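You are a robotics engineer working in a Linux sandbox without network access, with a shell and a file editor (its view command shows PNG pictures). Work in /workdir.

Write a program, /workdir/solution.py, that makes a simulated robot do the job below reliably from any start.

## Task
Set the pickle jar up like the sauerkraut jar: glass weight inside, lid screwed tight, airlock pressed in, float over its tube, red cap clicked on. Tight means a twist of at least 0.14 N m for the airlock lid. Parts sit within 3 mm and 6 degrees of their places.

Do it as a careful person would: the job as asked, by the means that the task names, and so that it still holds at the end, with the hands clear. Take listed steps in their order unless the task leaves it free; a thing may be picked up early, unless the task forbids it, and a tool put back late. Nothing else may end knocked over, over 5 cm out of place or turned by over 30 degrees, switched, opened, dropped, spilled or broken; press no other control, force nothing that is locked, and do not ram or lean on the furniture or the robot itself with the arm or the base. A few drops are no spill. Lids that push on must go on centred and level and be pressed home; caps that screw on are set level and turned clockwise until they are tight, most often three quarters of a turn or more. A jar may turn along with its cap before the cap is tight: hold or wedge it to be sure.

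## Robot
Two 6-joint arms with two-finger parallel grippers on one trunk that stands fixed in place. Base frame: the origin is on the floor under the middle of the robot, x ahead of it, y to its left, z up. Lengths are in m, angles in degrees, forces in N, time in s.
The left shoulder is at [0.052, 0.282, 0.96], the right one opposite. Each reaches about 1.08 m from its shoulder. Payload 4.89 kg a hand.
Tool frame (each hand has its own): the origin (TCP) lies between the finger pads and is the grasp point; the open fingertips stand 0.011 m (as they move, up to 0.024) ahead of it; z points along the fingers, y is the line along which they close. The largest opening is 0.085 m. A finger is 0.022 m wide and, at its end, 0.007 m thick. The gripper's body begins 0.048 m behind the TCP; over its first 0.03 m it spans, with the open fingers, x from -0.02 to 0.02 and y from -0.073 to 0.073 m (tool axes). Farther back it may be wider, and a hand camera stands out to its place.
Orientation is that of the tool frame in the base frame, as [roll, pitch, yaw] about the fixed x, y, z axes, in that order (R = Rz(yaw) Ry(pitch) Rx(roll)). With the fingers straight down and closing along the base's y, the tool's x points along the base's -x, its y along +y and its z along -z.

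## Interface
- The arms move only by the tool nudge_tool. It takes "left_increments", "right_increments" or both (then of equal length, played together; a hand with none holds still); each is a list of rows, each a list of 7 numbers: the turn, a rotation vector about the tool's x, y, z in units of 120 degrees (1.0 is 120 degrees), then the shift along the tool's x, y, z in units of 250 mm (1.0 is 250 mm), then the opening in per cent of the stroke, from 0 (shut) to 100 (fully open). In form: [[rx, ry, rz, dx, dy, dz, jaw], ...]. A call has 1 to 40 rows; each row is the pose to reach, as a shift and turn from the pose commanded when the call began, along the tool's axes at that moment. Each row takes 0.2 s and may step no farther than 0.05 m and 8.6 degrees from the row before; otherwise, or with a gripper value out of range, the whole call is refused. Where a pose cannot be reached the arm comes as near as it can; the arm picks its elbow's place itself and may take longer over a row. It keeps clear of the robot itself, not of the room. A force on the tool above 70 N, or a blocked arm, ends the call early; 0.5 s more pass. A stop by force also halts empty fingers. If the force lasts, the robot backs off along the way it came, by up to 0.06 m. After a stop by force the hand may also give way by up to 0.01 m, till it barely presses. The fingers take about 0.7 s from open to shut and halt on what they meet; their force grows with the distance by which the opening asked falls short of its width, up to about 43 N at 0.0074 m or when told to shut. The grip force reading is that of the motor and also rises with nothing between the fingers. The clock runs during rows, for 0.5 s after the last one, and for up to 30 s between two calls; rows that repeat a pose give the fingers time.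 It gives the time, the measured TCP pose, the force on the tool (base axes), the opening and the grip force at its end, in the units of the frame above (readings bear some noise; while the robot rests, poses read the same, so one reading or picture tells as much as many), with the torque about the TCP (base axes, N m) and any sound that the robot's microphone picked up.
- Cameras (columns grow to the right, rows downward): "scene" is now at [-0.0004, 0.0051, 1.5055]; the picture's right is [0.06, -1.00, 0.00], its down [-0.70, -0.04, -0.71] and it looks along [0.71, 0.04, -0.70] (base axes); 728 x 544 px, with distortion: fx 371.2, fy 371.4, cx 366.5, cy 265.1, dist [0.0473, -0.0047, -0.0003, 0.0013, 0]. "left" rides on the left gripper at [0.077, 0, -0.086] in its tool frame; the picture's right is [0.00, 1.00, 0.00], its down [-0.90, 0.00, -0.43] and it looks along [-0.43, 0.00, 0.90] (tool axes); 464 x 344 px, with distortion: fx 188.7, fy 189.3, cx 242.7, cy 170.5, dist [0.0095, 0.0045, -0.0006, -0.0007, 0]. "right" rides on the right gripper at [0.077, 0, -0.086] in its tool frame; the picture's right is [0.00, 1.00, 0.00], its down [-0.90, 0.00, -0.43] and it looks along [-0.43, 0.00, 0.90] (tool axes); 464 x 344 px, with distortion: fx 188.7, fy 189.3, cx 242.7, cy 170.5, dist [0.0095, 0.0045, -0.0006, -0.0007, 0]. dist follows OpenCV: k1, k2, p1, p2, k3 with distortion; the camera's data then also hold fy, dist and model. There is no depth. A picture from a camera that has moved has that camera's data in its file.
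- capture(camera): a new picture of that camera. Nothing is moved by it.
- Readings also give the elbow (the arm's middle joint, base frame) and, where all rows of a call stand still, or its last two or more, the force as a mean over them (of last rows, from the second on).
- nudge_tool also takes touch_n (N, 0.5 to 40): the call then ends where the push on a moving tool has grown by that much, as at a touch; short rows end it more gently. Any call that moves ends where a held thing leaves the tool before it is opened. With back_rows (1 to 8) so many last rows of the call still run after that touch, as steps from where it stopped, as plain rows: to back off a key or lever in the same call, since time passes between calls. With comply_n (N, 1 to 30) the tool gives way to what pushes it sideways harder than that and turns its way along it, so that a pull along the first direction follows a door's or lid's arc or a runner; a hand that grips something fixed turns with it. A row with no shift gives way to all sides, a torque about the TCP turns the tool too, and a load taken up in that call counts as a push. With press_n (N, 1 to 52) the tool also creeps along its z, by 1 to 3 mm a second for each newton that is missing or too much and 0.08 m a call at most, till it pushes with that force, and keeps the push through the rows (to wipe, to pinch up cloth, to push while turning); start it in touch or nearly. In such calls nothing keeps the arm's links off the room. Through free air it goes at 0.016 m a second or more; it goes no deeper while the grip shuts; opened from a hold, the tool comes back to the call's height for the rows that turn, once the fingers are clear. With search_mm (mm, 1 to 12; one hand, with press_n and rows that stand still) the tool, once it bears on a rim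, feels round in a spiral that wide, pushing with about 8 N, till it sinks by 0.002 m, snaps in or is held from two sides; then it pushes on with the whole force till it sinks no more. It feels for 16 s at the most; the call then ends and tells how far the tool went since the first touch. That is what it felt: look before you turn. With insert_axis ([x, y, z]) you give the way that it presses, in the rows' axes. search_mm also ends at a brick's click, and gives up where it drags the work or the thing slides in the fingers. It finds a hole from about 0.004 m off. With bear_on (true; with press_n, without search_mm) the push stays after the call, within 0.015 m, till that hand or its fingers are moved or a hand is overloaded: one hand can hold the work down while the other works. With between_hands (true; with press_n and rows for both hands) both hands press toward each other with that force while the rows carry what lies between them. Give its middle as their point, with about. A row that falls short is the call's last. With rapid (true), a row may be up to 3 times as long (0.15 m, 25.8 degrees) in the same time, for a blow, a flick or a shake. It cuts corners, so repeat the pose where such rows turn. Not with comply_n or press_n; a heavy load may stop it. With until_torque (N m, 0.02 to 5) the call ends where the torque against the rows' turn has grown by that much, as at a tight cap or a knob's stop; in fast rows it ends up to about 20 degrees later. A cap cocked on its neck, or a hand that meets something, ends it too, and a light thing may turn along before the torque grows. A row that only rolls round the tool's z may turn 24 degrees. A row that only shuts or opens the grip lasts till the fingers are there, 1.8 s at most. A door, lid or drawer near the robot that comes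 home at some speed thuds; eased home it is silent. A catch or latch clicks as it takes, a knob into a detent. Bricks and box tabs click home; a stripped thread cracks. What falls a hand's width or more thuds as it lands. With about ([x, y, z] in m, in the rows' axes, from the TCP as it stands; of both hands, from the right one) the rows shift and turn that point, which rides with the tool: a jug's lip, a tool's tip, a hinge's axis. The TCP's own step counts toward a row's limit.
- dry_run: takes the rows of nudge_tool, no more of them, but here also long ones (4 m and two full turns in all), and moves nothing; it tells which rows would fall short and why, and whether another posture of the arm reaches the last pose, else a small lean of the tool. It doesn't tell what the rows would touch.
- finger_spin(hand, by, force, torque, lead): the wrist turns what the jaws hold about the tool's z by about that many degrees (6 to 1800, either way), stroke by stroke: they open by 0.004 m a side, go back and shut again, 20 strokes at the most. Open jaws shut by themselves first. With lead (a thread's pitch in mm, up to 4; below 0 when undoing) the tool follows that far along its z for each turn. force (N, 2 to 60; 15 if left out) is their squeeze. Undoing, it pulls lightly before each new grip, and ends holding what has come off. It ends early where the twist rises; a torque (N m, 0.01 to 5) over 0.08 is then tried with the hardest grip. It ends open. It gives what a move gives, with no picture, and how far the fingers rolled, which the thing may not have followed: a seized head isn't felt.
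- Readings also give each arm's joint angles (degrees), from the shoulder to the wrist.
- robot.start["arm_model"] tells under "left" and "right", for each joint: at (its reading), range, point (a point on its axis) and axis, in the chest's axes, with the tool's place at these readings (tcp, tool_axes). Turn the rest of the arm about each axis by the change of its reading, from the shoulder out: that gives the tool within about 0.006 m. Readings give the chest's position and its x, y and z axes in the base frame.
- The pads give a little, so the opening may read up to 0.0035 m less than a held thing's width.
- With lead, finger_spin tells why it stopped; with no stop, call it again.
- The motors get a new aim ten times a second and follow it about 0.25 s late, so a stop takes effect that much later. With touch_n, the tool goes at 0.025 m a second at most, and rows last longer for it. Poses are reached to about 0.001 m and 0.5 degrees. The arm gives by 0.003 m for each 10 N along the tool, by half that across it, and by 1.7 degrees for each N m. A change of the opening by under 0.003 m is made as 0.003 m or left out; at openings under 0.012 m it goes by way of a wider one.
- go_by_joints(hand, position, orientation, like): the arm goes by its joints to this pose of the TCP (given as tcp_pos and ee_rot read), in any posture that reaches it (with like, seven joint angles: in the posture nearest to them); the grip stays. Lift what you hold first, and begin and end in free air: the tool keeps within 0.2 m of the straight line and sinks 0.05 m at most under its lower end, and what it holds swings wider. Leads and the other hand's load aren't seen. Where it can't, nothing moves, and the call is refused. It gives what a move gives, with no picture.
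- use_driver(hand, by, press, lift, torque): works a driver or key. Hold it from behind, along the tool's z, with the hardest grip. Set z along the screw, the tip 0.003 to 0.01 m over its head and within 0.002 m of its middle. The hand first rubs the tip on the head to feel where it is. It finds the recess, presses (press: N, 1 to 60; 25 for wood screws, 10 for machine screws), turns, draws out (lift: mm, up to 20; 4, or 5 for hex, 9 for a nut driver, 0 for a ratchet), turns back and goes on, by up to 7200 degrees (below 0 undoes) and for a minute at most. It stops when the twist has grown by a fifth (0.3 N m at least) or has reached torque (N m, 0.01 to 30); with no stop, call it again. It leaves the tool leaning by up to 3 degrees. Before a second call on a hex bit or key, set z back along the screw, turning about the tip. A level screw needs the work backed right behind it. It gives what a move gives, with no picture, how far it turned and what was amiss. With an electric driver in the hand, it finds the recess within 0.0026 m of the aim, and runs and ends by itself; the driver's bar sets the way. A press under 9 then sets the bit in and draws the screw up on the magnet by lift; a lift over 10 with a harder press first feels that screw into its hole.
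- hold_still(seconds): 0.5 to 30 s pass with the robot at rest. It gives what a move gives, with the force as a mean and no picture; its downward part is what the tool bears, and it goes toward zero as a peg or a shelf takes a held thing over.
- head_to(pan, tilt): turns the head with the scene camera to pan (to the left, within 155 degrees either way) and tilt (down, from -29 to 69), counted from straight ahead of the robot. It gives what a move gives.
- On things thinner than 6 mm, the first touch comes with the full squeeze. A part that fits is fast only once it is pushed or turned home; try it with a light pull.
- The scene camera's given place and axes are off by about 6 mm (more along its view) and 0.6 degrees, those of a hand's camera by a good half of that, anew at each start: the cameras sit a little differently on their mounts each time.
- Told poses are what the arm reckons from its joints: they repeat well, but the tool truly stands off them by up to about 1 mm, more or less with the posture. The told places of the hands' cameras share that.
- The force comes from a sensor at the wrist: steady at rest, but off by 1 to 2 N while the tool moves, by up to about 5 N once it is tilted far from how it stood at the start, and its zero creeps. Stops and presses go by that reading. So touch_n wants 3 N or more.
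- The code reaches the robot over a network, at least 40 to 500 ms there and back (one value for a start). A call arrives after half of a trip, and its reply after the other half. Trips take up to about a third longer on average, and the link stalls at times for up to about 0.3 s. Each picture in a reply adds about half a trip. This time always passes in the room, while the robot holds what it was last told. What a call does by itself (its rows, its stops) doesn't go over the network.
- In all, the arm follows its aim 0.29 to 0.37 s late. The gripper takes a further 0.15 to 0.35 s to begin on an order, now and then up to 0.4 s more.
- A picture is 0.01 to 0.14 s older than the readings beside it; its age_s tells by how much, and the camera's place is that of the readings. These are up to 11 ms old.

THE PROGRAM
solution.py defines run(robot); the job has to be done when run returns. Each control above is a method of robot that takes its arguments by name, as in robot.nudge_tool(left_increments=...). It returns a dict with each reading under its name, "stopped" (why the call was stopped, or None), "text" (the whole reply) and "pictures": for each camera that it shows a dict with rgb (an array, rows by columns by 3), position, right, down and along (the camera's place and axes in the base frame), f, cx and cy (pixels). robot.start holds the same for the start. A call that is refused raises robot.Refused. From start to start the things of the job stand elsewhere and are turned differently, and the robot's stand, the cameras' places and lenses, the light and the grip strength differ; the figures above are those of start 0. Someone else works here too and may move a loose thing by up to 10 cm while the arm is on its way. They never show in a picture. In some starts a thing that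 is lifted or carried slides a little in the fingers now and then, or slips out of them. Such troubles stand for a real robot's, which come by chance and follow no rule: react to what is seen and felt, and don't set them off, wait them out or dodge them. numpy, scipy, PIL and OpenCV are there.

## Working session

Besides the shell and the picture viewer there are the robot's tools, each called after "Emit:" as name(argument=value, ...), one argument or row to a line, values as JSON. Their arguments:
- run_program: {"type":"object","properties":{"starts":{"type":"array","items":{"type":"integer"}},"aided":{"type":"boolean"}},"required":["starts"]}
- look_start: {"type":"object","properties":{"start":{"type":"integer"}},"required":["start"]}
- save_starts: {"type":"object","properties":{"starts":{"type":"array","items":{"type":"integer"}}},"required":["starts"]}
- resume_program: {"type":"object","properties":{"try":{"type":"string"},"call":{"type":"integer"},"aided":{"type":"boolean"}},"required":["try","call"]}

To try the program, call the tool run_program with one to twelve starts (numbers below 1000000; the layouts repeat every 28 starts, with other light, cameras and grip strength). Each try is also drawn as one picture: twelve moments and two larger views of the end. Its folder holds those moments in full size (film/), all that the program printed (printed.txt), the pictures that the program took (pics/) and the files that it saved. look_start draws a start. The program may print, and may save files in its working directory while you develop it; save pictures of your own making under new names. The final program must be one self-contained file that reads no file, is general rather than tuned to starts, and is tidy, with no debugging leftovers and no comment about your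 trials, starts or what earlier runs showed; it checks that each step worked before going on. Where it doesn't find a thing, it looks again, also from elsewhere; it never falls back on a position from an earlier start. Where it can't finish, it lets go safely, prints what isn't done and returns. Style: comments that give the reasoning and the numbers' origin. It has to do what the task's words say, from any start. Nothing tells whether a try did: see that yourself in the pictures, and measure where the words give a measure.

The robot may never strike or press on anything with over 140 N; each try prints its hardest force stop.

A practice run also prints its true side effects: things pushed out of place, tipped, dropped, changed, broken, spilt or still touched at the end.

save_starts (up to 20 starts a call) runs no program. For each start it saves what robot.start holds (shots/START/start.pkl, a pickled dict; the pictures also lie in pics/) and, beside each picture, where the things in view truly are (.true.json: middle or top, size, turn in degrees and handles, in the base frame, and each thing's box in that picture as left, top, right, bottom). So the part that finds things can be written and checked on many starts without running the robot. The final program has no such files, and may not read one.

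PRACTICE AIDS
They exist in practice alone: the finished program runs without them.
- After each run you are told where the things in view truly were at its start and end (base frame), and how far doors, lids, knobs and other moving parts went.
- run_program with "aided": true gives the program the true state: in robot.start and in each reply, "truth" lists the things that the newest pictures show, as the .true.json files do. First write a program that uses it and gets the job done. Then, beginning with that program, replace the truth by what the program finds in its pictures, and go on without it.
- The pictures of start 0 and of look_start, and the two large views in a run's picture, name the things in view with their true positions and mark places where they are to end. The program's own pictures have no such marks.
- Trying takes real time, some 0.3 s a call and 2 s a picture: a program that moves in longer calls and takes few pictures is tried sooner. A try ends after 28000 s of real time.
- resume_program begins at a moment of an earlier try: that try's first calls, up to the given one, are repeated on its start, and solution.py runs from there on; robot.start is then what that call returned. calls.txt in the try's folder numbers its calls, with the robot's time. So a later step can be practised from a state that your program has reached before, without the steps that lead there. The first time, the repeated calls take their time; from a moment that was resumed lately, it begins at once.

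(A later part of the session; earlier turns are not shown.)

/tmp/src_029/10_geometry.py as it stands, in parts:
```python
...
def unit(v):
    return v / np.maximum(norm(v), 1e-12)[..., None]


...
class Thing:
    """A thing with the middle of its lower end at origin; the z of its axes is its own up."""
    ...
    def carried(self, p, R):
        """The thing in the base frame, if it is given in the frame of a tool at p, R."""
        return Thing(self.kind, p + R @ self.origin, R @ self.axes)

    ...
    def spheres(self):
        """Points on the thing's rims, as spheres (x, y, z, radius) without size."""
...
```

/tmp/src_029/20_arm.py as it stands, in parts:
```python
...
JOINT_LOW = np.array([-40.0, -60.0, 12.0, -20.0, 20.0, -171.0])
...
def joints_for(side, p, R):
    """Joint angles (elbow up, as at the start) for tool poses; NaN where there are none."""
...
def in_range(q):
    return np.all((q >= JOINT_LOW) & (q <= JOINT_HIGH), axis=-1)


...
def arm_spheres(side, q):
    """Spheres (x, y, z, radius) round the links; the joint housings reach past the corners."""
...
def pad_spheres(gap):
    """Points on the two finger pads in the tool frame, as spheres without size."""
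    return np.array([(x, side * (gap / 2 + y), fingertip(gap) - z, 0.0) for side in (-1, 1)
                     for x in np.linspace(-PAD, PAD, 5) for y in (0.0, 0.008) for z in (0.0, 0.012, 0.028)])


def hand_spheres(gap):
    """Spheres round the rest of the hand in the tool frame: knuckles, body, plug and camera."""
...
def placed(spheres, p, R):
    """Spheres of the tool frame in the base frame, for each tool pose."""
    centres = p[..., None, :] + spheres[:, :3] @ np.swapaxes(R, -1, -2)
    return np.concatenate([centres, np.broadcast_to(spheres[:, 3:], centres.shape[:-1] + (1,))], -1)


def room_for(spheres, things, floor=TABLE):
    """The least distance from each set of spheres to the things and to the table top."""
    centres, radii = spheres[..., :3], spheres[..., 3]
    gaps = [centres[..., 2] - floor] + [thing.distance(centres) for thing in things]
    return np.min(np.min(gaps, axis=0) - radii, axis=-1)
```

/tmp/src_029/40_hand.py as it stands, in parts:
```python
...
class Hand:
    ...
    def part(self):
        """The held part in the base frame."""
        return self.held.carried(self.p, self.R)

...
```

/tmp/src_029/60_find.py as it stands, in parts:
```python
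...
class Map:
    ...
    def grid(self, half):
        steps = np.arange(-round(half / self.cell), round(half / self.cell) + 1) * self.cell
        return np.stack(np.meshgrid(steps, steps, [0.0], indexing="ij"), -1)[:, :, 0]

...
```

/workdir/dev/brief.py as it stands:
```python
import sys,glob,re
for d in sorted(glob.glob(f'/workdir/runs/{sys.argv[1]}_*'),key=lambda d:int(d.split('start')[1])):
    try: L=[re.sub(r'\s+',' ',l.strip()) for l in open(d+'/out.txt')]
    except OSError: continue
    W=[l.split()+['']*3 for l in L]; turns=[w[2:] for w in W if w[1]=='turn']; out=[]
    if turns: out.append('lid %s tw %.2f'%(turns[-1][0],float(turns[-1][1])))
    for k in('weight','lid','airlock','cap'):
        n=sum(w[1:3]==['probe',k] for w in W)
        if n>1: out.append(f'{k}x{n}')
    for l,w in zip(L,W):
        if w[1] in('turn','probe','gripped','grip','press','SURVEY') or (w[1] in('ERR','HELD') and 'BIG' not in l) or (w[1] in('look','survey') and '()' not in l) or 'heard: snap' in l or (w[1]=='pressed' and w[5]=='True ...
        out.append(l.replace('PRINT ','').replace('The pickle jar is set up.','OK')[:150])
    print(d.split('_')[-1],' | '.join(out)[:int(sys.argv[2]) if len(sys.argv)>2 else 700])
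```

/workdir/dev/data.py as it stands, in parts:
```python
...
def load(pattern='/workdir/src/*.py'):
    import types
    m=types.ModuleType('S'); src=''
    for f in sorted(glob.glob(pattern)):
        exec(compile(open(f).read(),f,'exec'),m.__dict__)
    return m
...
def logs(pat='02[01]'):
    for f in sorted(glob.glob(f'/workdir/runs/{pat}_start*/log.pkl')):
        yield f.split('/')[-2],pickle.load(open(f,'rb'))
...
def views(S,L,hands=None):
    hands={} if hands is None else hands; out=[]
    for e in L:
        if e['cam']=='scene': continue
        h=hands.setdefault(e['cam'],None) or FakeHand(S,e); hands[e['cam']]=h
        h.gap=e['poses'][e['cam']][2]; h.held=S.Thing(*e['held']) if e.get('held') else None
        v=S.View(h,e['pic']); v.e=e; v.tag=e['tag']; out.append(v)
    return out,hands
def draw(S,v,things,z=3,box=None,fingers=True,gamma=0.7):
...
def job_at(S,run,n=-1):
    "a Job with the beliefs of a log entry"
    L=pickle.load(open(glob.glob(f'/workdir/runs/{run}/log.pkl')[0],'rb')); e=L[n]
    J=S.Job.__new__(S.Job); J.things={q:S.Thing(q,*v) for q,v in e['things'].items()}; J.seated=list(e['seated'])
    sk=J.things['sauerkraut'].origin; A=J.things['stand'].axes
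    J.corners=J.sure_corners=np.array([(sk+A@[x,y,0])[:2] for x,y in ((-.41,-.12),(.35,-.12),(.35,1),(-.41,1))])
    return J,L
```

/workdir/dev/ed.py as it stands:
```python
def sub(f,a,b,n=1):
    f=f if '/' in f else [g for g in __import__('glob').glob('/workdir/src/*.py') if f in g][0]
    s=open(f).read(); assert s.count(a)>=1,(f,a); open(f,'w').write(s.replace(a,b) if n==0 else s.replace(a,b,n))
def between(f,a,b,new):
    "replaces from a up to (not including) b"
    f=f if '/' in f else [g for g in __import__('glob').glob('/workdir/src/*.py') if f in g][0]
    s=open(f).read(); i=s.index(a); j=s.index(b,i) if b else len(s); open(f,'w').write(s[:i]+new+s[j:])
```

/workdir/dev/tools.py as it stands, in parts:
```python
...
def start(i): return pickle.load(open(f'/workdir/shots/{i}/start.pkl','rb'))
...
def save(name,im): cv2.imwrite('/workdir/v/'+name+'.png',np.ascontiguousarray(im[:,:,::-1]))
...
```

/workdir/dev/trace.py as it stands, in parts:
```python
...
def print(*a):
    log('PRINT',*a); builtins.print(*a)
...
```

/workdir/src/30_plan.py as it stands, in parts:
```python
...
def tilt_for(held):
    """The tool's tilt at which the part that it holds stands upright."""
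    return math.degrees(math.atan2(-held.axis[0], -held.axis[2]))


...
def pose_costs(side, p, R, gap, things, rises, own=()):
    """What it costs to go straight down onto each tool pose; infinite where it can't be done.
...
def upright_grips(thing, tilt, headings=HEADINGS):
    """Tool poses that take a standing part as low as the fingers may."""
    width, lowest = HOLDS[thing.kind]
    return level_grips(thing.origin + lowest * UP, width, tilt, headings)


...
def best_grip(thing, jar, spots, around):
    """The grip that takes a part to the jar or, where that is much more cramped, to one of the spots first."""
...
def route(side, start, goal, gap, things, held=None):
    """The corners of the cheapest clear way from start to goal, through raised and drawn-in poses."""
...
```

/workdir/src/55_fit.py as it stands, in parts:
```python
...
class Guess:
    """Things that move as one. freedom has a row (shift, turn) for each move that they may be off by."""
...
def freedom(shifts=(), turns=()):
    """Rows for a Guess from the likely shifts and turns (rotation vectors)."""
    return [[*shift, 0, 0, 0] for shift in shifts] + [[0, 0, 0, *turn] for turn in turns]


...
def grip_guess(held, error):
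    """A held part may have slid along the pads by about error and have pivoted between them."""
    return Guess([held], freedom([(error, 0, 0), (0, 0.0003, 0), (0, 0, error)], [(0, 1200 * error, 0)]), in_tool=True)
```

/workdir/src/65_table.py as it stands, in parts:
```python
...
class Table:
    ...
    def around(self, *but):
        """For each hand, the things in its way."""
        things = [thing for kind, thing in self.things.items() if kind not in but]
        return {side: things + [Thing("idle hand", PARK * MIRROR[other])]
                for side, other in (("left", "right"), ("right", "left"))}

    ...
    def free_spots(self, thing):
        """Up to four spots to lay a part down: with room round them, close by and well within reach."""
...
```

Emit:
run_program(
  starts=[100,101,102,103,104,105,106,107,108,109,110,111],
  aided=true,
)

```text
start 100: the program ran to its end; ended at 842 s after 388 calls; force stops 0; side effects: none; picture: runs/032_start100/film.png
truly, at the start (base frame, m): pickle jar middle [0.918, 0.162, 0.803], turned -22.0 degrees; glass weight middle [0.911, 0.293, 0.754], turned -20.0 degrees; airlock float middle [0.79, 0.112, 0.763], turned 170.0 degrees; airlock lid middle [0.665, 0.128, 0.757], turned -13.0 degrees; airlock middle [0.68, -0.072, 0.757], turned -143.0 degrees; airlock cap middle [0.775, 0.257, 0.746], turned -111.0 degrees; drying block middle [0.79, 0.0, 0.754], turned -90.0 degrees
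truly, at the end (base frame, m): pickle jar middle [0.916, 0.162, 0.803], turned -22.0 degrees; glass weight middle [0.916, 0.161, 0.848], turned -14.0 degrees; airlock float middle [0.916, 0.16, 0.913], turned 170.0 degrees; airlock lid middle [0.916, 0.162, 0.869], turned -111.0 degrees; airlock middle [0.916, 0.162, 0.911], turned -144.0 degrees; airlock cap middle [0.916, 0.162, 0.951], turned -106.0 degrees
Setting the lid: the lid left the fingers.
Setting the cap: the cap left the fingers.
The pickle jar is set up.

start 101: the program ran to its end; ended at 691 s after 321 calls; force stops 0; side effects: none; picture: runs/032_start101/film.png
truly, at the start (base frame, m): pickle jar middle [0.676, 0.331, 0.803], turned 57.0 degrees; glass weight middle [0.898, 0.18, 0.754], turned 159.0 degrees; airlock float middle [0.916, 0.099, 0.763], turned 151.0 degrees; airlock lid middle [0.653, -0.066, 0.757], turned 19.0 degrees; airlock middle [0.824, 0.012, 0.757], turned 6.0 degrees; airlock cap middle [0.694, 0.103, 0.746], turned 103.0 degrees; chew tower leaflet middle [0.881, 0.53, 0.873], turned 90.0 degrees; drying block middle [0.79, -0.05, 0.754], turned -90.0 degrees
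truly, at the end (base frame, m): pickle jar middle [0.676, 0.33, 0.803], turned 54.0 degrees; glass weight middle [0.676, 0.33, 0.848], turned 166.0 degrees; airlock float middle [0.678, 0.331, 0.913], turned 123.0 degrees; airlock lid middle [0.676, 0.33, 0.869], turned -41.0 degrees; airlock middle [0.676, 0.33, 0.911], turned -151.0 degrees; airlock cap middle [0.676, 0.33, 0.951], turned 123.0 degrees
Setting the cap: the cap left the fingers.
The pickle jar is set up.

start 102: the program ran to its end; ended at 740 s after 251 calls; force stops 0; side effects: none; picture: runs/032_start102/film.png
truly, at the start (base frame, m): pickle jar middle [0.896, 0.295, 0.803], turned 23.0 degrees; glass weight middle [0.953, 0.152, 0.754], turned 92.0 degrees; airlock float middle [0.759, 0.098, 0.763], turned 164.0 degrees; airlock lid middle [0.759, 0.196, 0.757], turned 60.0 degrees; airlock middle [0.81, 0.335, 0.757], turned 158.0 degrees; airlock cap middle [0.813, 0.105, 0.746], turned -167.0 degrees
truly, at the end (base frame, m): pickle jar middle [0.896, 0.295, 0.803], turned 23.0 degrees; glass weight middle [0.905, 0.274, 0.88], turned 106.0 degrees; airlock float middle [0.759, 0.098, 0.763], turned 164.0 degrees; airlock lid middle [0.759, 0.196, 0.757], turned 60.0 degrees; airlock middle [0.81, 0.335, 0.757], turned 158.0 degrees; airlock cap middle [0.813, 0.105, 0.746], turned -167.0 degrees
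Setting the weight: the weight left the fingers.
Setting the weight: the weight can't be found.
Setting the weight: the weight can't be found.
Setting the weight: the weight can't be found.
Setting the weight: the weight can't be found.
Not done: glass weight inside, lid screwed tight, airlock pressed in, float over its tube, red cap clicked on.

start 103: the program ran to its end; ended at 738 s after 309 calls; force stops 0; side effects: pickle lock on the floor; picture: runs/032_start103/film.png
truly, at the start (base frame, m): pickle jar middle [0.698, 0.123, 0.803], turned -109.0 degrees; glass weight middle [0.777, 0.241, 0.754], turned -161.0 degrees; airlock float middle [0.814, 0.136, 0.763], turned 107.0 degrees; airlock lid middle [0.667, 0.345, 0.757], turned 165.0 degrees; airlock middle [0.794, -0.044, 0.757], turned 9.0 degrees; airlock cap middle [0.683, 0.243, 0.746], turned -34.0 degrees; chew tower leaflet middle [0.831, 0.58, 0.873], turned 90.0 degrees
truly, at the end (base frame, m): pickle jar middle [0.701, 0.125, 0.803], turned -125.0 degrees; glass weight middle [0.701, 0.125, 0.848], turned 163.0 degrees; airlock float middle [0.814, 0.136, 0.763], turned 107.0 degrees; airlock lid middle [0.701, 0.125, 0.869], turned 63.0 degrees; airlock cap middle [0.683, 0.243, 0.746], turned -34.0 degrees
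Setting the airlock: the airlock left the fingers.
Setting the airlock: there is no way to get at the airlock.
Setting the airlock: there is no way to get at the airlock.
Setting the airlock: there is no way to get at the airlock.
Setting the airlock: there is no way to get at the airlock.
Not done: airlock pressed in, float over its tube, red cap clicked on.

start 104: the program ran to its end; ended at 649 s after 288 calls; force stops 0; side effects: none; picture: runs/032_start104/film.png
truly, at the start (base frame, m): pickle jar middle [0.678, -0.062, 0.803], turned -21.0 degrees; glass weight middle [0.904, 0.031, 0.754], turned 50.0 degrees; airlock float middle [0.832, 0.085, 0.763], turned 175.0 degrees; airlock lid middle [0.678, 0.174, 0.757], turned -21.0 degrees; airlock middle [0.798, -0.182, 0.757], turned -79.0 degrees; airlock cap middle [0.609, -0.157, 0.746], turned 94.0 degrees; drying block middle [0.736, -0.187, 0.754], turned -90.0 degrees
truly, at the end (base frame, m): pickle jar middle [0.7, -0.071, 0.803], turned -95.0 degrees; glass weight middle [0.7, -0.071, 0.848], turned -55.0 degrees; airlock float middle [0.7, -0.071, 0.913], turned 159.0 degrees; airlock lid middle [0.7, -0.071, 0.869], turned 159.0 degrees; airlock middle [0.7, -0.071, 0.911], turned -171.0 degrees; airlock cap middle [0.7, -0.071, 0.951], turned 115.0 degrees
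The pickle jar is set up.

start 105: the program ran to its end; ended at 1292 s after 623 calls; force stops 0; side effects: none; picture: runs/032_start105/film.png
truly, at the start (base frame, m): pickle jar middle [0.728, 0.165, 0.803], turned 97.0 degrees; glass weight middle [1.023, 0.193, 0.754], turned -6.0 degrees; airlock float middle [0.835, 0.069, 0.763], turned -179.0 degrees; airlock lid middle [0.769, 0.292, 0.757], turned 0.0 degrees; airlock middle [0.872, 0.146, 0.757], turned 21.0 degrees; airlock cap middle [0.959, 0.069, 0.746], turned 152.0 degrees
truly, at the end (base frame, m): pickle jar middle [0.737, 0.167, 0.803], turned 70.0 degrees; glass weight middle [0.738, 0.166, 0.848], turned -103.0 degrees; airlock float middle [0.74, 0.167, 0.913], turned -2.0 degrees; airlock lid middle [0.737, 0.167, 0.869], turned -144.0 degrees; airlock middle [0.737, 0.167, 0.911], turned -172.0 degrees; airlock cap middle [0.737, 0.167, 0.951], turned 162.0 degrees
truly, parts that move: gift tray right inner wall turns from 90 (shut) to 0 (open) degrees: 0 at the start, 0 to 0 on the way, 0 at the end; gift tray right wall top turns from 90 (shut) to 0 (open) degrees: 0 at the start, 0 to 0 on the way, 0 at the end
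Setting the weight: the weight left the fingers.
Setting the weight: the weight left the fingers.
Setting the weight: the weight left the fingers.
Setting the float: the float left the fingers.
Setting the float: the float does not pass over the tube.
Setting the float: the float left the fingers.
Setting the float: there is no clear way for the hand.
The pickle jar is set up.

start 106: the program ran to its end; ended at 509 s after 179 calls; force stops 0; side effects: none; picture: runs/032_start106/film.png
truly, at the start (base frame, m): pickle jar middle [0.796, 0.106, 0.803], turned -93.0 degrees; glass weight middle [0.841, 0.198, 0.754], turned -170.0 degrees; airlock float middle [0.82, 0.276, 0.763], turned 152.0 degrees; airlock lid middle [1.026, 0.149, 0.757], turned -2.0 degrees; airlock middle [0.707, -0.004, 0.757], turned -153.0 degrees; airlock cap middle [0.976, 0.012, 0.746], turned 141.0 degrees
truly, at the end (base frame, m): pickle jar middle [0.796, 0.105, 0.803], turned -92.0 degrees; glass weight middle [0.797, 0.105, 0.848], turned 77.0 degrees; airlock float middle [0.82, 0.276, 0.763], turned 152.0 degrees; airlock lid middle [1.099, 0.125, 0.757], turned -5.0 degrees; airlock middle [0.707, -0.004, 0.757], turned -153.0 degrees; airlock cap middle [0.976, 0.012, 0.746], turned 141.0 degrees
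Setting the weight: the weight left the fingers.
Setting the lid: there is no way to get at the lid.
Setting the lid: there is no way to get at the lid.
Setting the lid: there is no way to get at the lid.
Setting the lid: there is no way to get at the lid.
Setting the lid: there is no way to get at the lid.
Not done: lid screwed tight, airlock pressed in, float over its tube, red cap clicked on.

start 107: the program ran to its end; ended at 706 s after 266 calls; force stops 0; side effects: none; picture: runs/032_start107/film.png
truly, at the start (base frame, m): pickle jar middle [0.887, 0.104, 0.803], turned 120.0 degrees; glass weight middle [0.869, 0.26, 0.754], turned 113.0 degrees; airlock float middle [0.71, -0.002, 0.763], turned -125.0 degrees; airlock lid middle [0.754, 0.215, 0.757], turned 29.0 degrees; airlock middle [0.876, -0.041, 0.757], turned -119.0 degrees; airlock cap middle [0.788, -0.102, 0.746], turned -22.0 degrees
truly, at the end (base frame, m): pickle jar middle [0.887, 0.104, 0.803], turned 121.0 degrees; glass weight middle [0.887, 0.106, 0.85], turned -168.0 degrees; airlock float middle [0.71, -0.002, 0.763], turned -125.0 degrees; airlock lid middle [0.754, 0.215, 0.757], turned 29.0 degrees; airlock middle [0.876, -0.041, 0.757], turned -119.0 degrees; airlock cap middle [0.788, -0.102, 0.746], turned -22.0 degrees
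Setting the weight: the weight left the fingers.
Setting the weight: the weight can't be found.
Setting the weight: the weight can't be found.
Setting the weight: the weight can't be found.
Setting the weight: the weight can't be found.
Not done: glass weight inside, lid screwed tight, airlock pressed in, float over its tube, red cap clicked on.

start 108: the program ran to its end; ended at 1258 s after 609 calls; force stops 0; side effects: none; picture: runs/032_start108/film.png
truly, at the start (base frame, m): pickle jar middle [0.723, -0.058, 0.803], turned -138.0 degrees; glass weight middle [0.841, 0.106, 0.754], turned -111.0 degrees; airlock float middle [0.833, 0.267, 0.763], turned 69.0 degrees; airlock lid middle [0.687, 0.104, 0.757], turned -77.0 degrees; airlock middle [0.884, -0.021, 0.757], turned -2.0 degrees; airlock cap middle [0.844, 0.202, 0.746], turned 42.0 degrees
truly, at the end (base frame, m): pickle jar middle [0.709, -0.052, 0.803], turned 172.0 degrees; glass weight middle [0.709, -0.053, 0.848], turned 179.0 degrees; airlock float middle [0.71, -0.053, 0.913], turned -28.0 degrees; airlock lid middle [0.709, -0.052, 0.869], turned 135.0 degrees; airlock middle [0.709, -0.052, 0.911], turned 138.0 degrees; airlock cap middle [0.709, -0.052, 0.951], turned -59.0 degrees
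Setting the weight: the weight left the fingers.
Setting the weight: the weight left the fingers.
Setting the weight: the weight left the fingers.
Setting the float: the float left the fingers.
Setting the cap: the cap left the fingers.
Setting the cap: the cap left the fingers.
The pickle jar is set up.

start 109: the program ran to its end; ended at 682 s after 323 calls; force stops 0; side effects: none; picture: runs/032_start109/film.png
truly, at the start (base frame, m): pickle jar middle [0.788, 0.231, 0.803], turned -29.0 degrees; glass weight middle [0.917, 0.068, 0.754], turned 90.0 degrees; airlock float middle [0.749, -0.113, 0.763], turned 49.0 degrees; airlock lid middle [0.814, 0.1, 0.757], turned -112.0 degrees; airlock middle [0.772, -0.023, 0.757], turned -104.0 degrees; airlock cap middle [0.81, -0.095, 0.746], turned 93.0 degrees
truly, at the end (base frame, m): pickle jar middle [0.795, 0.231, 0.803], turned -52.0 degrees; glass weight middle [0.796, 0.232, 0.848], turned 87.0 degrees; airlock float middle [0.797, 0.233, 0.913], turned 77.0 degrees; airlock lid middle [0.795, 0.231, 0.869], turned 168.0 degrees; airlock middle [0.795, 0.231, 0.911], turned -169.0 degrees; airlock cap middle [0.795, 0.231, 0.951], turned 92.0 degrees
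Setting the cap: the cap left the fingers.
The pickle jar is set up.

start 110: the program ran to its end; ended at 511 s after 258 calls; force stops 0; side effects: none; picture: runs/032_start110/film.png
truly, at the start (base frame, m): pickle jar middle [0.74, 0.141, 0.803], turned 133.0 degrees; glass weight middle [0.635, 0.281, 0.754], turned 137.0 degrees; airlock float middle [0.891, 0.026, 0.763], turned 62.0 degrees; airlock lid middle [0.966, 0.231, 0.757], turned 72.0 degrees; airlock middle [0.62, -0.037, 0.757], turned -105.0 degrees; airlock cap middle [0.794, 0.291, 0.746], turned 57.0 degrees; drying block middle [0.79, 0.0, 0.754], turned -90.0 degrees
truly, at the end (base frame, m): pickle jar middle [0.736, 0.135, 0.803], turned 115.0 degrees; glass weight middle [0.736, 0.135, 0.848], turned 109.0 degrees; airlock float middle [0.736, 0.136, 0.913], turned 71.0 degrees; airlock lid middle [0.736, 0.135, 0.869], turned -107.0 degrees; airlock middle [0.736, 0.135, 0.911], turned -150.0 degrees; airlock cap middle [0.736, 0.135, 0.951], turned 7.0 degrees
The pickle jar is set up.

start 111: the program ran to its end; ended at 589 s after 293 calls; force stops 0; side effects: none; picture: runs/032_start111/film.png
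truly, at the start (base frame, m): pickle jar middle [0.897, 0.095, 0.803], turned 99.0 degrees; glass weight middle [0.874, 0.235, 0.754], turned 49.0 degrees; airlock float middle [0.674, -0.05, 0.763], turned 90.0 degrees; airlock lid middle [0.759, 0.195, 0.757], turned -133.0 degrees; airlock middle [0.73, -0.079, 0.757], turned -105.0 degrees; airlock cap middle [0.691, 0.066, 0.746], turned 166.0 degrees
truly, at the end (base frame, m): pickle jar middle [0.904, 0.092, 0.803], turned 75.0 degrees; glass weight middle [0.905, 0.092, 0.848], turned -5.0 degrees; airlock float middle [0.905, 0.093, 0.913], turned 115.0 degrees; airlock lid middle [0.904, 0.092, 0.869], turned 116.0 degrees; airlock middle [0.904, 0.092, 0.911], turned -170.0 degrees; airlock cap middle [0.904, 0.092, 0.951], turned -178.0 degrees
Setting the cap: the cap left the fingers.
The pickle jar is set up.
```

```bash
cd /workdir; python3 dev/brief.py 032 1300 | sed 's/EVENT //g; s/Setting the //g; s/; the commanded pose is now the measured one//g'
```

```text
start100 lid 450 tw 0.25 | [0] FAULTS {'lid': 18, 'cap': 20} | [77] MOVED weight 0.05886 | [123] LAID | [211] heard: thud | [211] DROPPED lid (0.89 0.16 0.94) | [215] lid: the lid left the fingers. | [611] heard: thud | [611] DROPPED cap (0.87 0.19 1.03) | [615] cap: the cap left the fingers. | [725] LAID | [727] MOVED cap 0.02917 | [769] LAID | [842] OK | [842] END cpu 98
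start101 lid 450 tw 0.25 | [0] FAULTS {'cap': 11} | [321] LAID | [499] heard: thud | [499] DROPPED cap (0.64 0.13 1) | [504] cap: the cap left the fingers. | [621] LAID | [691] OK | [691] END cpu 83
start102 [0] FAULTS {'weight': 21, 'airlock': 21, 'float': 19} | [101] DROPPED weight (0.89 0.29 0.96) | [105] weight: the weight left the fingers. | [158] survey weight () | [229] survey weight () | [229] weight: the weight can't be found. | [311] survey weight () | [389] survey weight () | [389] weight: the weight can't be found. | [470] survey weight () | [544] survey weight () | [544] weight: the weight can't be found. | [627] survey weight () | [706] survey weight () | [706] weight: the weight can't be found. | [740] Not done: glass weight inside, lid screwed tight, airlock pressed in, float over its tube, red cap clicked on. | [740] END cpu 271
start103 lid 460 tw 0.23 | [0] FAULTS {'weight': 24, 'airlock': 23, 'float': 12} | [298] heard: thud, thud, thud | [298] DROPPED airlock (0.73 0.01 0.98) | [302] airlock: the airlock left the fingers. | [350] airlock: there is no way to get at the airlock. | [420] survey airlock () | [493] airlock: there is no way to get at the airlock. | [571] airlock: there is no way to get at the airlock. | [638] survey airlock () | [704] airlock: there is no way to get at the airlock. | [738] Not done: airlock pressed in, float over its tube, red cap clicked on. | [738] END cpu 207
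start104 lid 520 tw 0.27 | capx2 | [0] FAULTS {} | [150] MOVED lid 0.05795 | [396] LAID | [648] OK | [648] END cpu 66
start105 lid 480 tw 0.33 | [0] FAULTS {'weight': 20, 'float': 17} | [83] missed weight (-0.0005347 0.0003342 0.0001414) | [86] MOVED weight 0.05487 | [111] stopped in row 3 (left hand): the held thing left the tool | [113] weight: the weight left the fingers. | [216] stopped in row 4 (left hand): the held thing left the tool | [217] weight: the weight left the fingers. | [318] DROPPED weight (1.07 0.15 0.81) | [321] weight: the weight left the fingers. | [449] LAID | [743] heard: thud | [743] DROPPED float (0.83 0.07 1.05) | [746] float: the float left the fingers. | [860] LAID | [861] ERR float (3.1 -2) BIG | [909] HELD float (3.8 -0.3 -1.1) tilt 2 8.697 BIG | [917] float: the float does not pass over the tube. | [926] heard: thud ; stopped in row 32 (left hand): the held thing left the tool | [928] float: the float left the fingers. | [1008] float: there is no clear way for the hand. | [1016] LAID | [1116] LAID | [1292] OK | [1292] END cpu 191
start106 [0] FAULTS {'weight': 25, 'lid': 21, 'cap': 10} | [104] heard: thud | [104] DROPPED weight (0.79 0.11 0.97) | [108] weight: the weight left the fingers. | [162] survey weight () | [194] MOVED lid 0.07883 | [194] lid: there is no way to get at the lid. | [249] lid: there is no way to get at the lid. | [329] lid: there is no way to get at the lid. | [407] lid: there is no way to get at the lid. | [482] lid: there is no way to get at the lid. | [509] Not done: lid screwed tight, airlock pressed in, float over its tube, red cap clicked on. | [509] END cpu 152
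start107 [0] FAULTS {'weight': 24, 'airlock': 7, 'cap': 10} | [87] missed weight (-0.0002864 0.0005797 0.0001526) | [90] MOVED weight 0.08173 | [118] DROPPED weight (0.89 0.1 0.96) | [121] weight: the weight left the fingers. | [170] survey weight () | [237] survey weight () | [237] weight: the weight can't be found. | [313] survey weight () | [383] survey weight () | [383] weight: the weight can't be found. | [457] survey weight () | [531] survey weight () | [531] weight: the weight can't be found. | [608] survey weight () | [672] survey weight () | [672] weight: the weight can't be found. | [706] Not done: glass weight inside, lid screwed tight, airlock pressed in, float over its tube, red cap clicked on. | [706] END cpu 279
start108 lid 500 tw 0.25 | capx2 | [0] FAULTS {'weight': 16, 'cap': 18} | [80] stopped in row 4 (left hand): the held thing left the tool | [82] weight: the weight left the fingers. | [176] stopped in row 4 (left hand): the held thing left the tool | [177] weight: the weight left the fingers. | [272] heard: thud | [272] DROPPED weight (0.84 0.11 0.9) | [275] weight: the weight left the fingers. | [599] LAID | [693] stopped in row 7 (left hand): the held thing left the tool | [694] float: the float left the fingers. | [794] LAID | [847] HELD float (1.2 -1.9 -1.8) tilt 1 8.041 BIG | [884] heard: thud | [884] DROPPED cap (0.78 0.08 0.99) | [888] cap: the cap left the fingers. | [979] stopped in row 12 (left hand): the held thing left the tool | [981] cap: the cap left the fingers. | [1074] LAID | [1076] MOVED cap 0.03119 | [1116] LAID | [1117] MOVED cap 0.03008 | [1162] LAID | [1258] OK | [1258] END cpu 203
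start109 lid 470 tw 0.23 | capx3 | [0] FAULTS {'cap': 14} | [437] heard: thud | [437] DROPPED cap (0.76 -0.01 0.96) | [441] cap: the cap left the fingers. | [571] LAID | [682] OK | [682] END cpu 72
start110 lid 470 tw 0.28 | [0] FAULTS {} | [510] OK | [510] END cpu 51
start111 lid 470 tw 0.23 | airlockx4 | capx2 | [0] FAULTS {'cap': 14} | [452] heard: thud | [452] DROPPED cap (0.75 0.15 1.04) | [456] cap: the cap left the fingers. | [589] OK | [589] END cpu 65
```

```bash
cd /workdir; cat dev/why.py | cut -c1-240; cat > /tmp/a.py <<'E'
import sys; sys.path.insert(0,'/workdir/dev')
from data import *
S=load(); J,L=job_at(S,'032_start106')
for k,t in J.things.items(): print(k,t.origin,round(t.heading))
print(L[-1]['poses'].keys())
lid=J.things['lid']
for side in S.MIRROR:
    for tilt in (-60,-48,-36,0,24,36,42,48,54,60,70,80):
        p,R=S.upright_grips(lid,tilt,np.arange(-180,180,4.)); q=S.joints_for(side,p,R); q2=S.joints_for(side,p+0.055*S.UP,R)
        ok=~np.isnan(q).any(-1); inr=S.in_range(q)&S.in_range(q2)
        c=S.pose_costs(side,p,R,0.085,J.around('lid')[side],(0,.015,.035,.055),[lid]); c0=S.pose_costs(side,p,R,0.085,[],(0,.015,.035,.055),[lid])
        print(side,tilt,ok.sum(),inr.sum(),'elbow',np.nanmax(q[:,2]) if ok.any() else None,'cost',c.min(),c0.min())
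E
python3 /tmp/a.py 2>&1 | grep -v Warn; python3 - <<'E'
import pickle
s=pickle.load(open('/workdir/shots/0/start.pkl','rb')); print([(j['range']) for j in s['arm_model']['left']['joints']] if 'joints' in s['arm_model']['left'] else s['arm_model']['left'])
E
```

```text
import sys; sys.path.insert(0,'/workdir/dev')
from data import *
def margins(S,side,p,R,gap,things,rises,own):
    raised=p[:,None]+np.array(rises)[:,None]*S.UP
    q=S.joints_for(side,raised,R[:,None]); R=R[:,None]
    jm=np.minimum(q-S.JOINT_LOW,S.JOINT_HIGH-q).min(1)
    pads=S.room_for(S.placed(S.pad_spheres(gap),raised,R),things,floor=-np.inf).min(-1)
    hand=S.placed(S.hand_spheres(gap),raised,R)
    body=S.room_for(hand,things).min(-1); bo=S.room_for(hand,own,floor=-np.inf).min(-1)
    links=S.room_for(S.arm_spheres(side,q),[*things,*own]).min(-1)
    return jm,pads,body,bo,links,q
if __name__=='__main__':
    S=load()
    J,L=job_at(S,sys.argv[1]); kind=sys.argv[2]; th=J.things[kind]
    for k,t in J.things.items(): print(k,t.middle,t.heading if t.lying else '')
    rows=[]
    for side in S.MIRROR:
        for width,p,R in S.grip_families(th,False):
            if not len(p): continue
            jm,pads,body,bo,links,q=margins(S,side,p,R,width+0.006,J.around(kind)[side],(0,0.015,0.035,0.055),[th])
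            for i in range(len(p)):
                if np.isnan(jm[i]).any(): continue
                s=min(jm[i].min()/1000,pads[i]-0.0015,body[i]-0.006,bo[i]+0.002,links[i]-0.012)
                rows.append((s,side,width,R[i][:,2],jm[i].round(0),round(pads[i]*1e3,1),round(body[i]*1e3,1),round(bo[i]*1e3,1),round(links[i]*1e3,1)))
    for r in sorted(rows,key=lambda r:-r[0])[:12]: print('%.4f'%r[0],*r[1:])
stand [0.984  0.5807 0.74  ] 0
sauerkraut [1.0901 0.0187 0.74  ] 0
jar [0.7984 0.1044 0.74  ] 0
lid [1.099  0.1249 0.74  ] 0
cap [0.9754 0.0119 0.74  ] 0
float [0.8204 0.2758 0.74  ] 0
block [ 0.8902 -0.0007  0.74  ] 0
airlock [ 0.6688 -0.0246  0.7575] 28
dict_keys(['right', 'left'])
right -60 0 0 elbow None cost inf inf
right -48 0 0 elbow None cost inf inf
right -36 0 0 elbow None cost inf inf
right 0 0 0 elbow None cost inf inf
right 24 0 0 elbow None cost inf inf
right 36 0 0 elbow None cost inf inf
right 42 0 0 elbow None cost inf inf
right 48 0 0 elbow None cost inf inf
right 54 0 0 elbow None cost inf inf
right 60 0 0 elbow None cost inf inf
right 70 0 0 elbow None cost inf inf
right 80 0 0 elbow None cost inf inf
left -60 0 0 elbow None cost inf inf
left -48 0 0 elbow None cost inf inf
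left -36 0 0 elbow None cost inf inf
left 0 0 0 elbow None cost inf inf
left 24 0 0 elbow None cost inf inf
left 36 0 0 elbow None cost inf inf
left 42 0 0 elbow None cost inf inf
left 48 0 0 elbow None cost inf inf
left 54 0 0 elbow None cost inf inf
left 60 0 0 elbow None cost inf inf
left 70 0 0 elbow None cost inf inf
left 80 0 0 elbow None cost inf inf
{'at': [3.24, 15.04, 0.01, 88.21, 103.24, 89.9, 3.22], 'range': [[-170.0, 170.0], [-95.0, 112.0], [0.0, 0.0], [2.0, 164.0], [-66.0, 273.0], [-170.0, 170.0], [-175.0, 175.0]], 'point': [[0.06, 0.42, 0.0], [0.0522, 0.2822, 0.0], [0.0522, 0.2822, 0.0], [0.1697, 0.4068, 0.4104], [0.5507, 0.3852, 0.3206], [0.5435, 0.2584, 0.3206], [0.6433, 0.2526, 0.2206]], 'axis': [[0.0, 0.0, -1.0], [0.0566, 0.9984, 0.0], [0.0, 0.0, 0.0], [0.0566, 0.9984, 0.0], [-0.0566, -0.9984, 0.0], [0.9984, -0.0566, 0.0], [0.0001, 0.0017, 1.0]], 'slides': [False, False, False, False, False, False, False], 'tcp': [0.6433, 0.2523, 0.0786], 'tool_axes': [[-1.0, 0.0003, 0.0001], [0.0003, 1.0, -0.0017], [-0.0001, -0.0017, -1.0]]}
```

View /workdir/runs/032_start106/film.png

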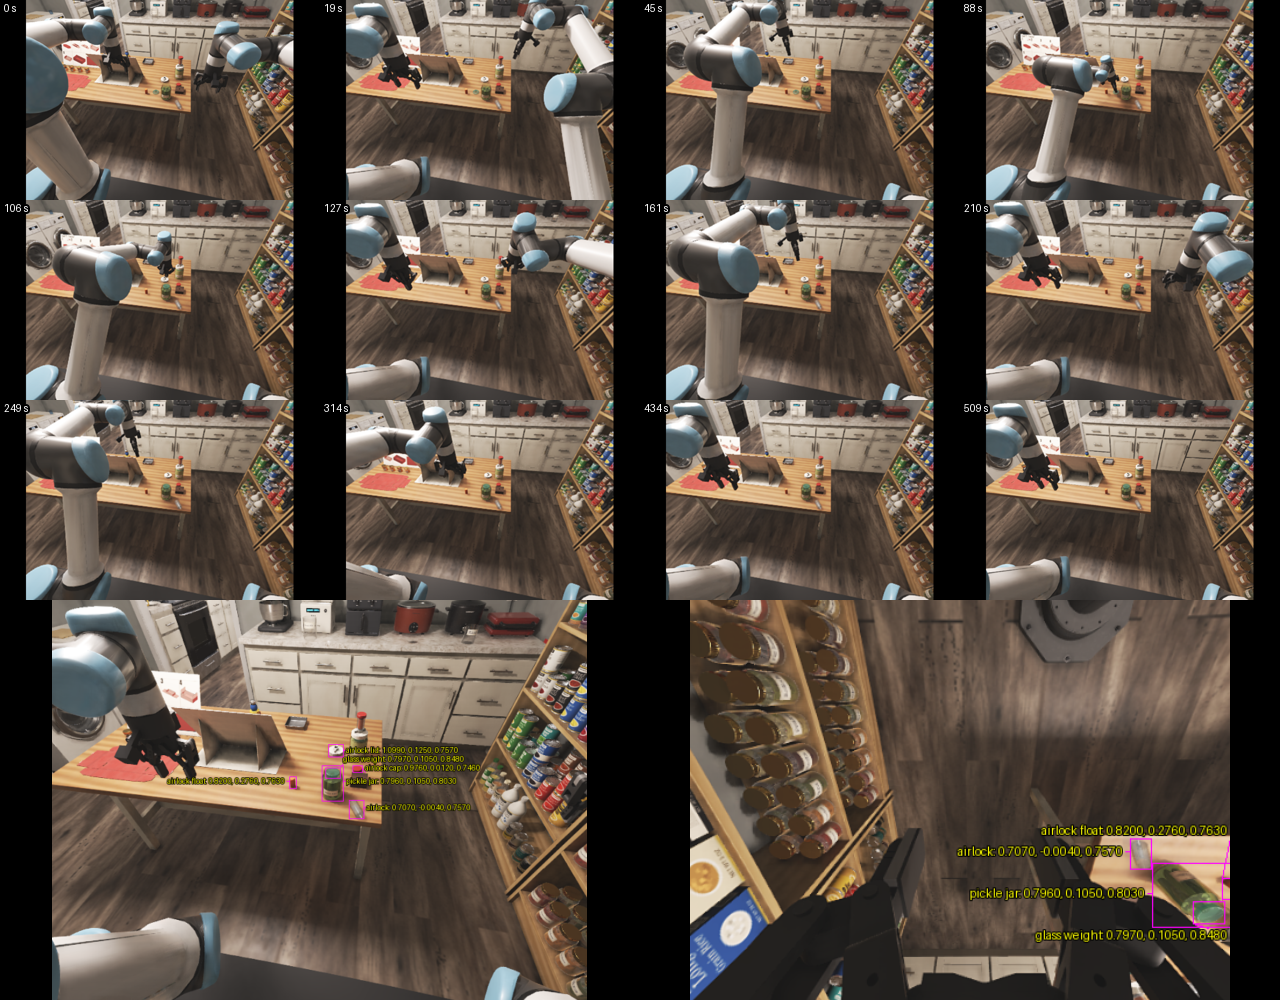

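```bash
cd /workdir; awk -F'[][]' '$2>=740 && $2<=1200' runs/032_start105/out.txt | grep -v "survey \|ERR jar" | cut -c1-130; echo;  awk -F'[][]' '$2>=690 && $2<=870' runs/032_start108/out.txt | grep -v "survey \|ERR jar" | cut -c1-130; cat > /tmp/a.py <<'E'
import sys; sys.path.insert(0,'/workdir/dev')
from data import *
S=load(); ims=[]
for name,L in logs('032'):
    for e in L:
        if e['held'] and e['held'][0] in('float','cap') and name[-3:] in ('105','108','100','101','109') and abs(S.tilt_for(S.Thing(*e['held'])))>37:
            V,H=views(S,[e]); v=V[0]; v.hand.mount=S.Thing('camera',*e['mount'])
            im=draw(S,v,[v.hand.held.carried(v.p,v.R)],z=2,fingers=False,box=((240,190),420,420)).copy(); cv2.putText(im,name[-3:]+' '+e['tag']+' %.0f'%S.tilt_for(v.hand.held),(5,20),0,.6,(255,255,0),2); ims.append(im)
save('a',grid(ims[:12],4))
E
python3 /tmp/a.py
```

```text
[743] EVENT heard: thud
[743] DROPPED float (0.83 0.07 1.05)
[746] PRINT Setting the float: the float left the fingers.
[792] SURVEY True sauerkraut 1.6 jar 1.0 cap 0.7 block 1.4 lid 1.0 airlock 1.0 float 0.9
[821] look float (0.3051 0.6195)
[821]   ERR float (-1.4 -1.6) 
[827] look float (0.7198 0.7181)
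[827]   ERR float (-1.3 -1.6) 
[837] gripped float right tilt 114 w 0.023
[860] LAID
[861] look float (0.3487 0.597)
[861]   ERR float (3.1 -2) BIG
[881] look float (0.5579 0.6352)
[881]   ERR float (0.9 0.2) 
[892] gripped float left tilt -50 w 0.023
[909] grip float 0.4966 0.7251 (0.001484 4.355e-05 0.00147)
[909] look jar (0.4145 0.3994)
[909]   HELD float (3.8 -0.3 -1.1) tilt 2 8.697 BIG
[917] PRINT Setting the float: the float does not pass over the tube.
[926] EVENT heard: thud ; stopped in row 32 (left hand): the held thing left the tool; the commanded pose is now the measured one
[928] PRINT Setting the float: the float left the fingers.
[972] SURVEY True sauerkraut 1.5 jar 0.6 cap 0.4 block 1.1 lid 0.6 airlock 0.6 float 0.6
[994] look float (0.8064 0.6841)
[994]   ERR float (1.1 0.6) 
[1006] gripped float left tilt -135 w 0.047
[1008] PRINT Setting the float: there is no clear way for the hand.
[1016] LAID
[1066] SURVEY True sauerkraut 1.6 jar 0.9 cap 0.4 block 1.1 lid 0.9 airlock 0.9 float 1.2
[1093] look float (0.7838 0.7211)
[1093]   ERR float (0.1 -2.3) 
[1105] gripped float right tilt 8 w 0.047
[1116] LAID
[1117] look float (0.8154 0.6296)
[1117]   ERR float (0 -2.6) 
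[1127] look float (0.3505 0.7014)
[1127]   ERR float (-1.7 -1.7) 
[1145] look float (0.7034 0.6757)
[1145]   ERR float (-1.3 -0.9) 
[1158] gripped float left tilt -60 w 0.023
[1170] grip float 0.5896 0.6503 (0.0009744 -0.0003702 0.001004)
[1170] look jar (0.507 0.3768)
[1170]   HELD float (-0.3 -0.9 -0.1) tilt 2 0.4192 
[1184] grip float 0.5611 0.7043 (-0.0008848 0.0001219 -0.0002162)
[1184] look jar (0.4289 0.3207)
[1184]   HELD float (-0.6 -1 -0.9) tilt 2 0.09956 
[1189] look jar (0.3926 0.4417)
[1198] look jar (0.5176 0.4722)

[693] EVENT stopped in row 7 (left hand): the held thing left the tool; the commanded pose is now the measured one
[694] PRINT Setting the float: the float left the fingers.
[742] SURVEY True sauerkraut 0.3 jar 0.0 cap 2.2 block 0.8 lid 0.0 airlock 0.0 float 2.7
[769] look float (0.6083 0.6224)
[769]   ERR float (-1.4 -1.9) 
[782] gripped float left tilt 114 w 0.023
[794] LAID
[795] look float (0.6149 0.5126)
[795]   ERR float (-2.2 0.2) 
[809] look float (0.6039 0.5849)
[809]   ERR float (0.6 -0) 
[821] gripped float left tilt -50 w 0.023
[834] grip float 0.6708 0.7427 (0.001985 0.0001081 -0.001333)
[834] look jar (0.435 0.4057)
[834]   HELD float (-0.4 0.3 -0.5) tilt 1 0.2777 
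[847] grip float 0.6535 0.8146 (0.001007 -5.464e-05 0.003683)
[847] look jar (0.3744 0.3833)
[847]   HELD float (1.2 -1.9 -1.8) tilt 1 8.041 BIG
[852] look jar (0.3096 0.4208)
[866] look cap (0.8333 0.7276)
[866]   ERR cap (-1.6 0.1) 
```

View /workdir/v/a.png

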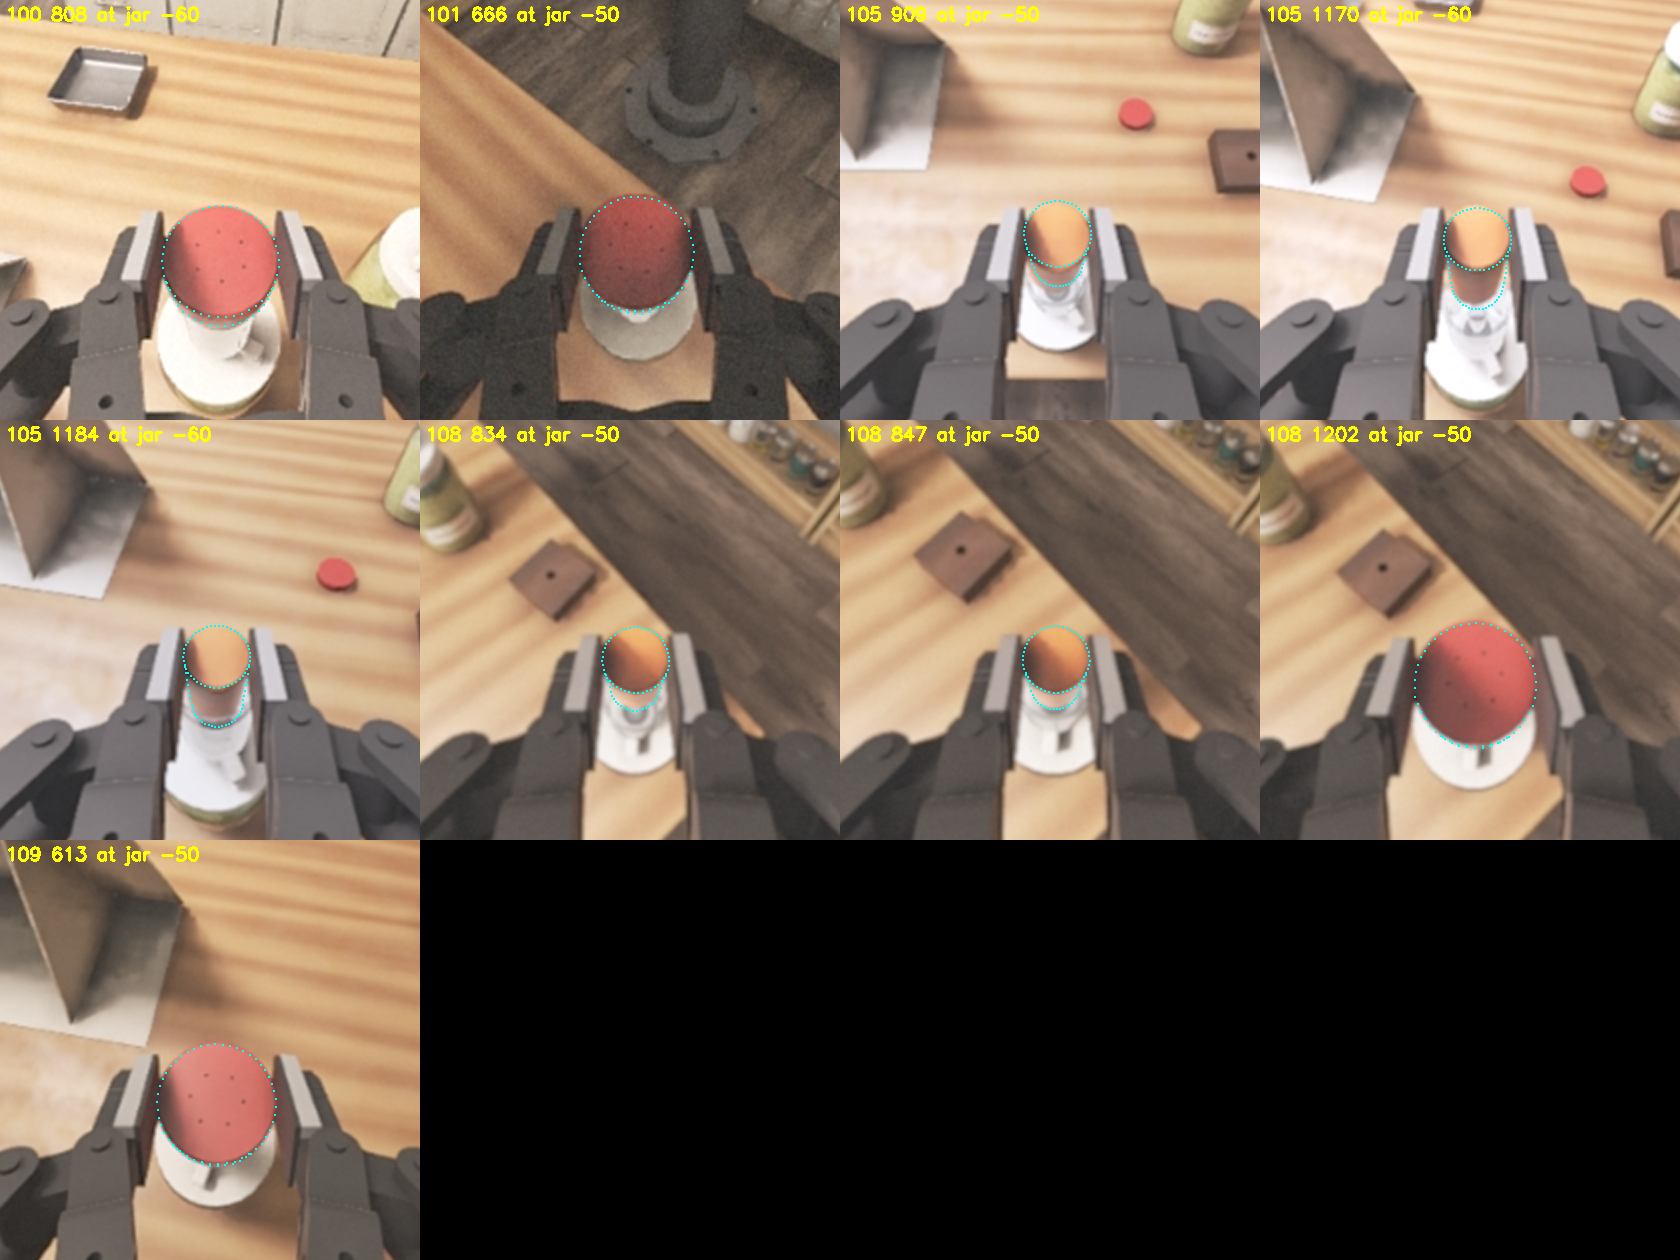

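```bash
cd /workdir; python3 - <<'E'
import sys; sys.path.insert(0,'dev')
from ed import *
between('fit','def grip_guess(held, error):',None,'''def grip_guess(held, error):
    """A held part may have slid along the pads by about error; a wide rim also shows a pivot between them."""
    turns = [(0, 1200 * error, 0)] if held.kind in ("lid", "cap") else []
    return Guess([held], freedom([(error, 0, 0), (0, 0.0003, 0), (0, 0, error)], turns), in_tool=True)


''')
E
cat > /tmp/a.py <<'E'
import sys; sys.path.insert(0,'/workdir/dev')
from data import *
S=load(); J,L=job_at(S,'032_start105'); n=[i for i,e in enumerate(L) if e['tag'].startswith('994')][0]
J,L=job_at(S,'032_start105',n); part=J.things['float']; print(part.middle,part.heading,[(k,t.origin) for k,t in J.things.items()])
g=S.best_grip(part,J.things['jar'],J.free_spots(part),J.around('float')); print(g.side,g.p,g.R[:,2],g.cost,g.stopover)
things=J.around('float')[g.side]; a=(g.p+0.03*S.UP,g.R); b=(g.stopover[0]+0.03*S.UP,g.stopover[1])
print(S.joints_for(g.side,*a),S.joints_for(g.side,*b))
tool=np.concatenate([S.pad_spheres(.047),S.hand_spheres(.047),g.held.spheres()])
for p,R in (a,b): print(S.room_for(S.placed(tool,p,R),things),S.room_for(S.arm_spheres(g.side,S.joints_for(g.side,p,R)),things))
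try: print([p for p,R in S.route(g.side,a,b,.047,things,g.held)])
except S.Trouble as e: print(e)
# reach as a function of the options
for short in (0,.012,.02):
  for elbow in (12,6):
    for tilts in ((42,),(46,),(-60,-54)):
        S.JOINT_LOW[2]=elbow; best=0
        for r in np.arange(1.0,1.12,.002):
            lid=S.Thing('lid',[.06+r*np.cos(.28),.42-r*np.sin(.28),.74])
            for t in tilts:
                p,R=S.upright_grips(lid,t,np.arange(-180,180,4.)); p=p-short*S.unit(R[...,2]*[1,1,0])
                if np.isfinite(S.pose_costs('left',p,R,.085,[],(0,.055),[lid])).any(): best=r
        print(short,elbow,tilts,'%.3f'%best)
E
python3 /tmp/a.py
```

```text
[0.7276 0.1109 0.7515] 154.8328621588012 [('stand', array([0.9831, 0.5298, 0.74  ])), ('sauerkraut', array([ 1.0899, -0.0315,  0.74  ])), ('jar', array([0.7345, 0.1654, 0.74  ])), ('cap', array([0.9587, 0.0688, 0.74  ])), ('block', array([ 0.89  , -0.0511,  0.74  ])), ('lid', array([0.7345, 0.1654, 0.852 ])), ('airlock', array([0.7345, 0.1654, 0.869 ])), ('float', array([0.7489, 0.1009, 0.7515]))]
left [0.7237 0.1025 0.7623] [ 0.3683  0.7838 -0.5   ] 4.33528948101342 (array([0.7706, 0.0171, 0.7623]), array([[ 0.2126,  0.9051,  0.3683],
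       [ 0.4525, -0.4253,  0.7838],
       [ 0.866 , -0.    , -0.5   ]]))
[ 31.3631  57.6612  73.0414 120.1141 149.4253 -77.7497] [ 34.6578  69.4713  45.9453  99.4776 148.6683 -71.5126]
-0.003120378171929304 0.07055916879693253
0.030000000000000138 0.10823689195952031
there is no clear way for the hand
0 12 (42,) 1.056
0 12 (46,) 1.062
0 12 (-60, -54) 1.068
0 6 (42,) 1.060
0 6 (46,) 1.066
0 6 (-60, -54) 1.072
0.012 12 (42,) 1.068
0.012 12 (46,) 1.074
0.012 12 (-60, -54) 1.080
0.012 6 (42,) 1.072
0.012 6 (46,) 1.078
0.012 6 (-60, -54) 1.084
0.02 12 (42,) 1.076
0.02 12 (46,) 1.082
0.02 12 (-60, -54) 1.088
0.02 6 (42,) 1.080
0.02 6 (46,) 1.086
0.02 6 (-60, -54) 1.092
```

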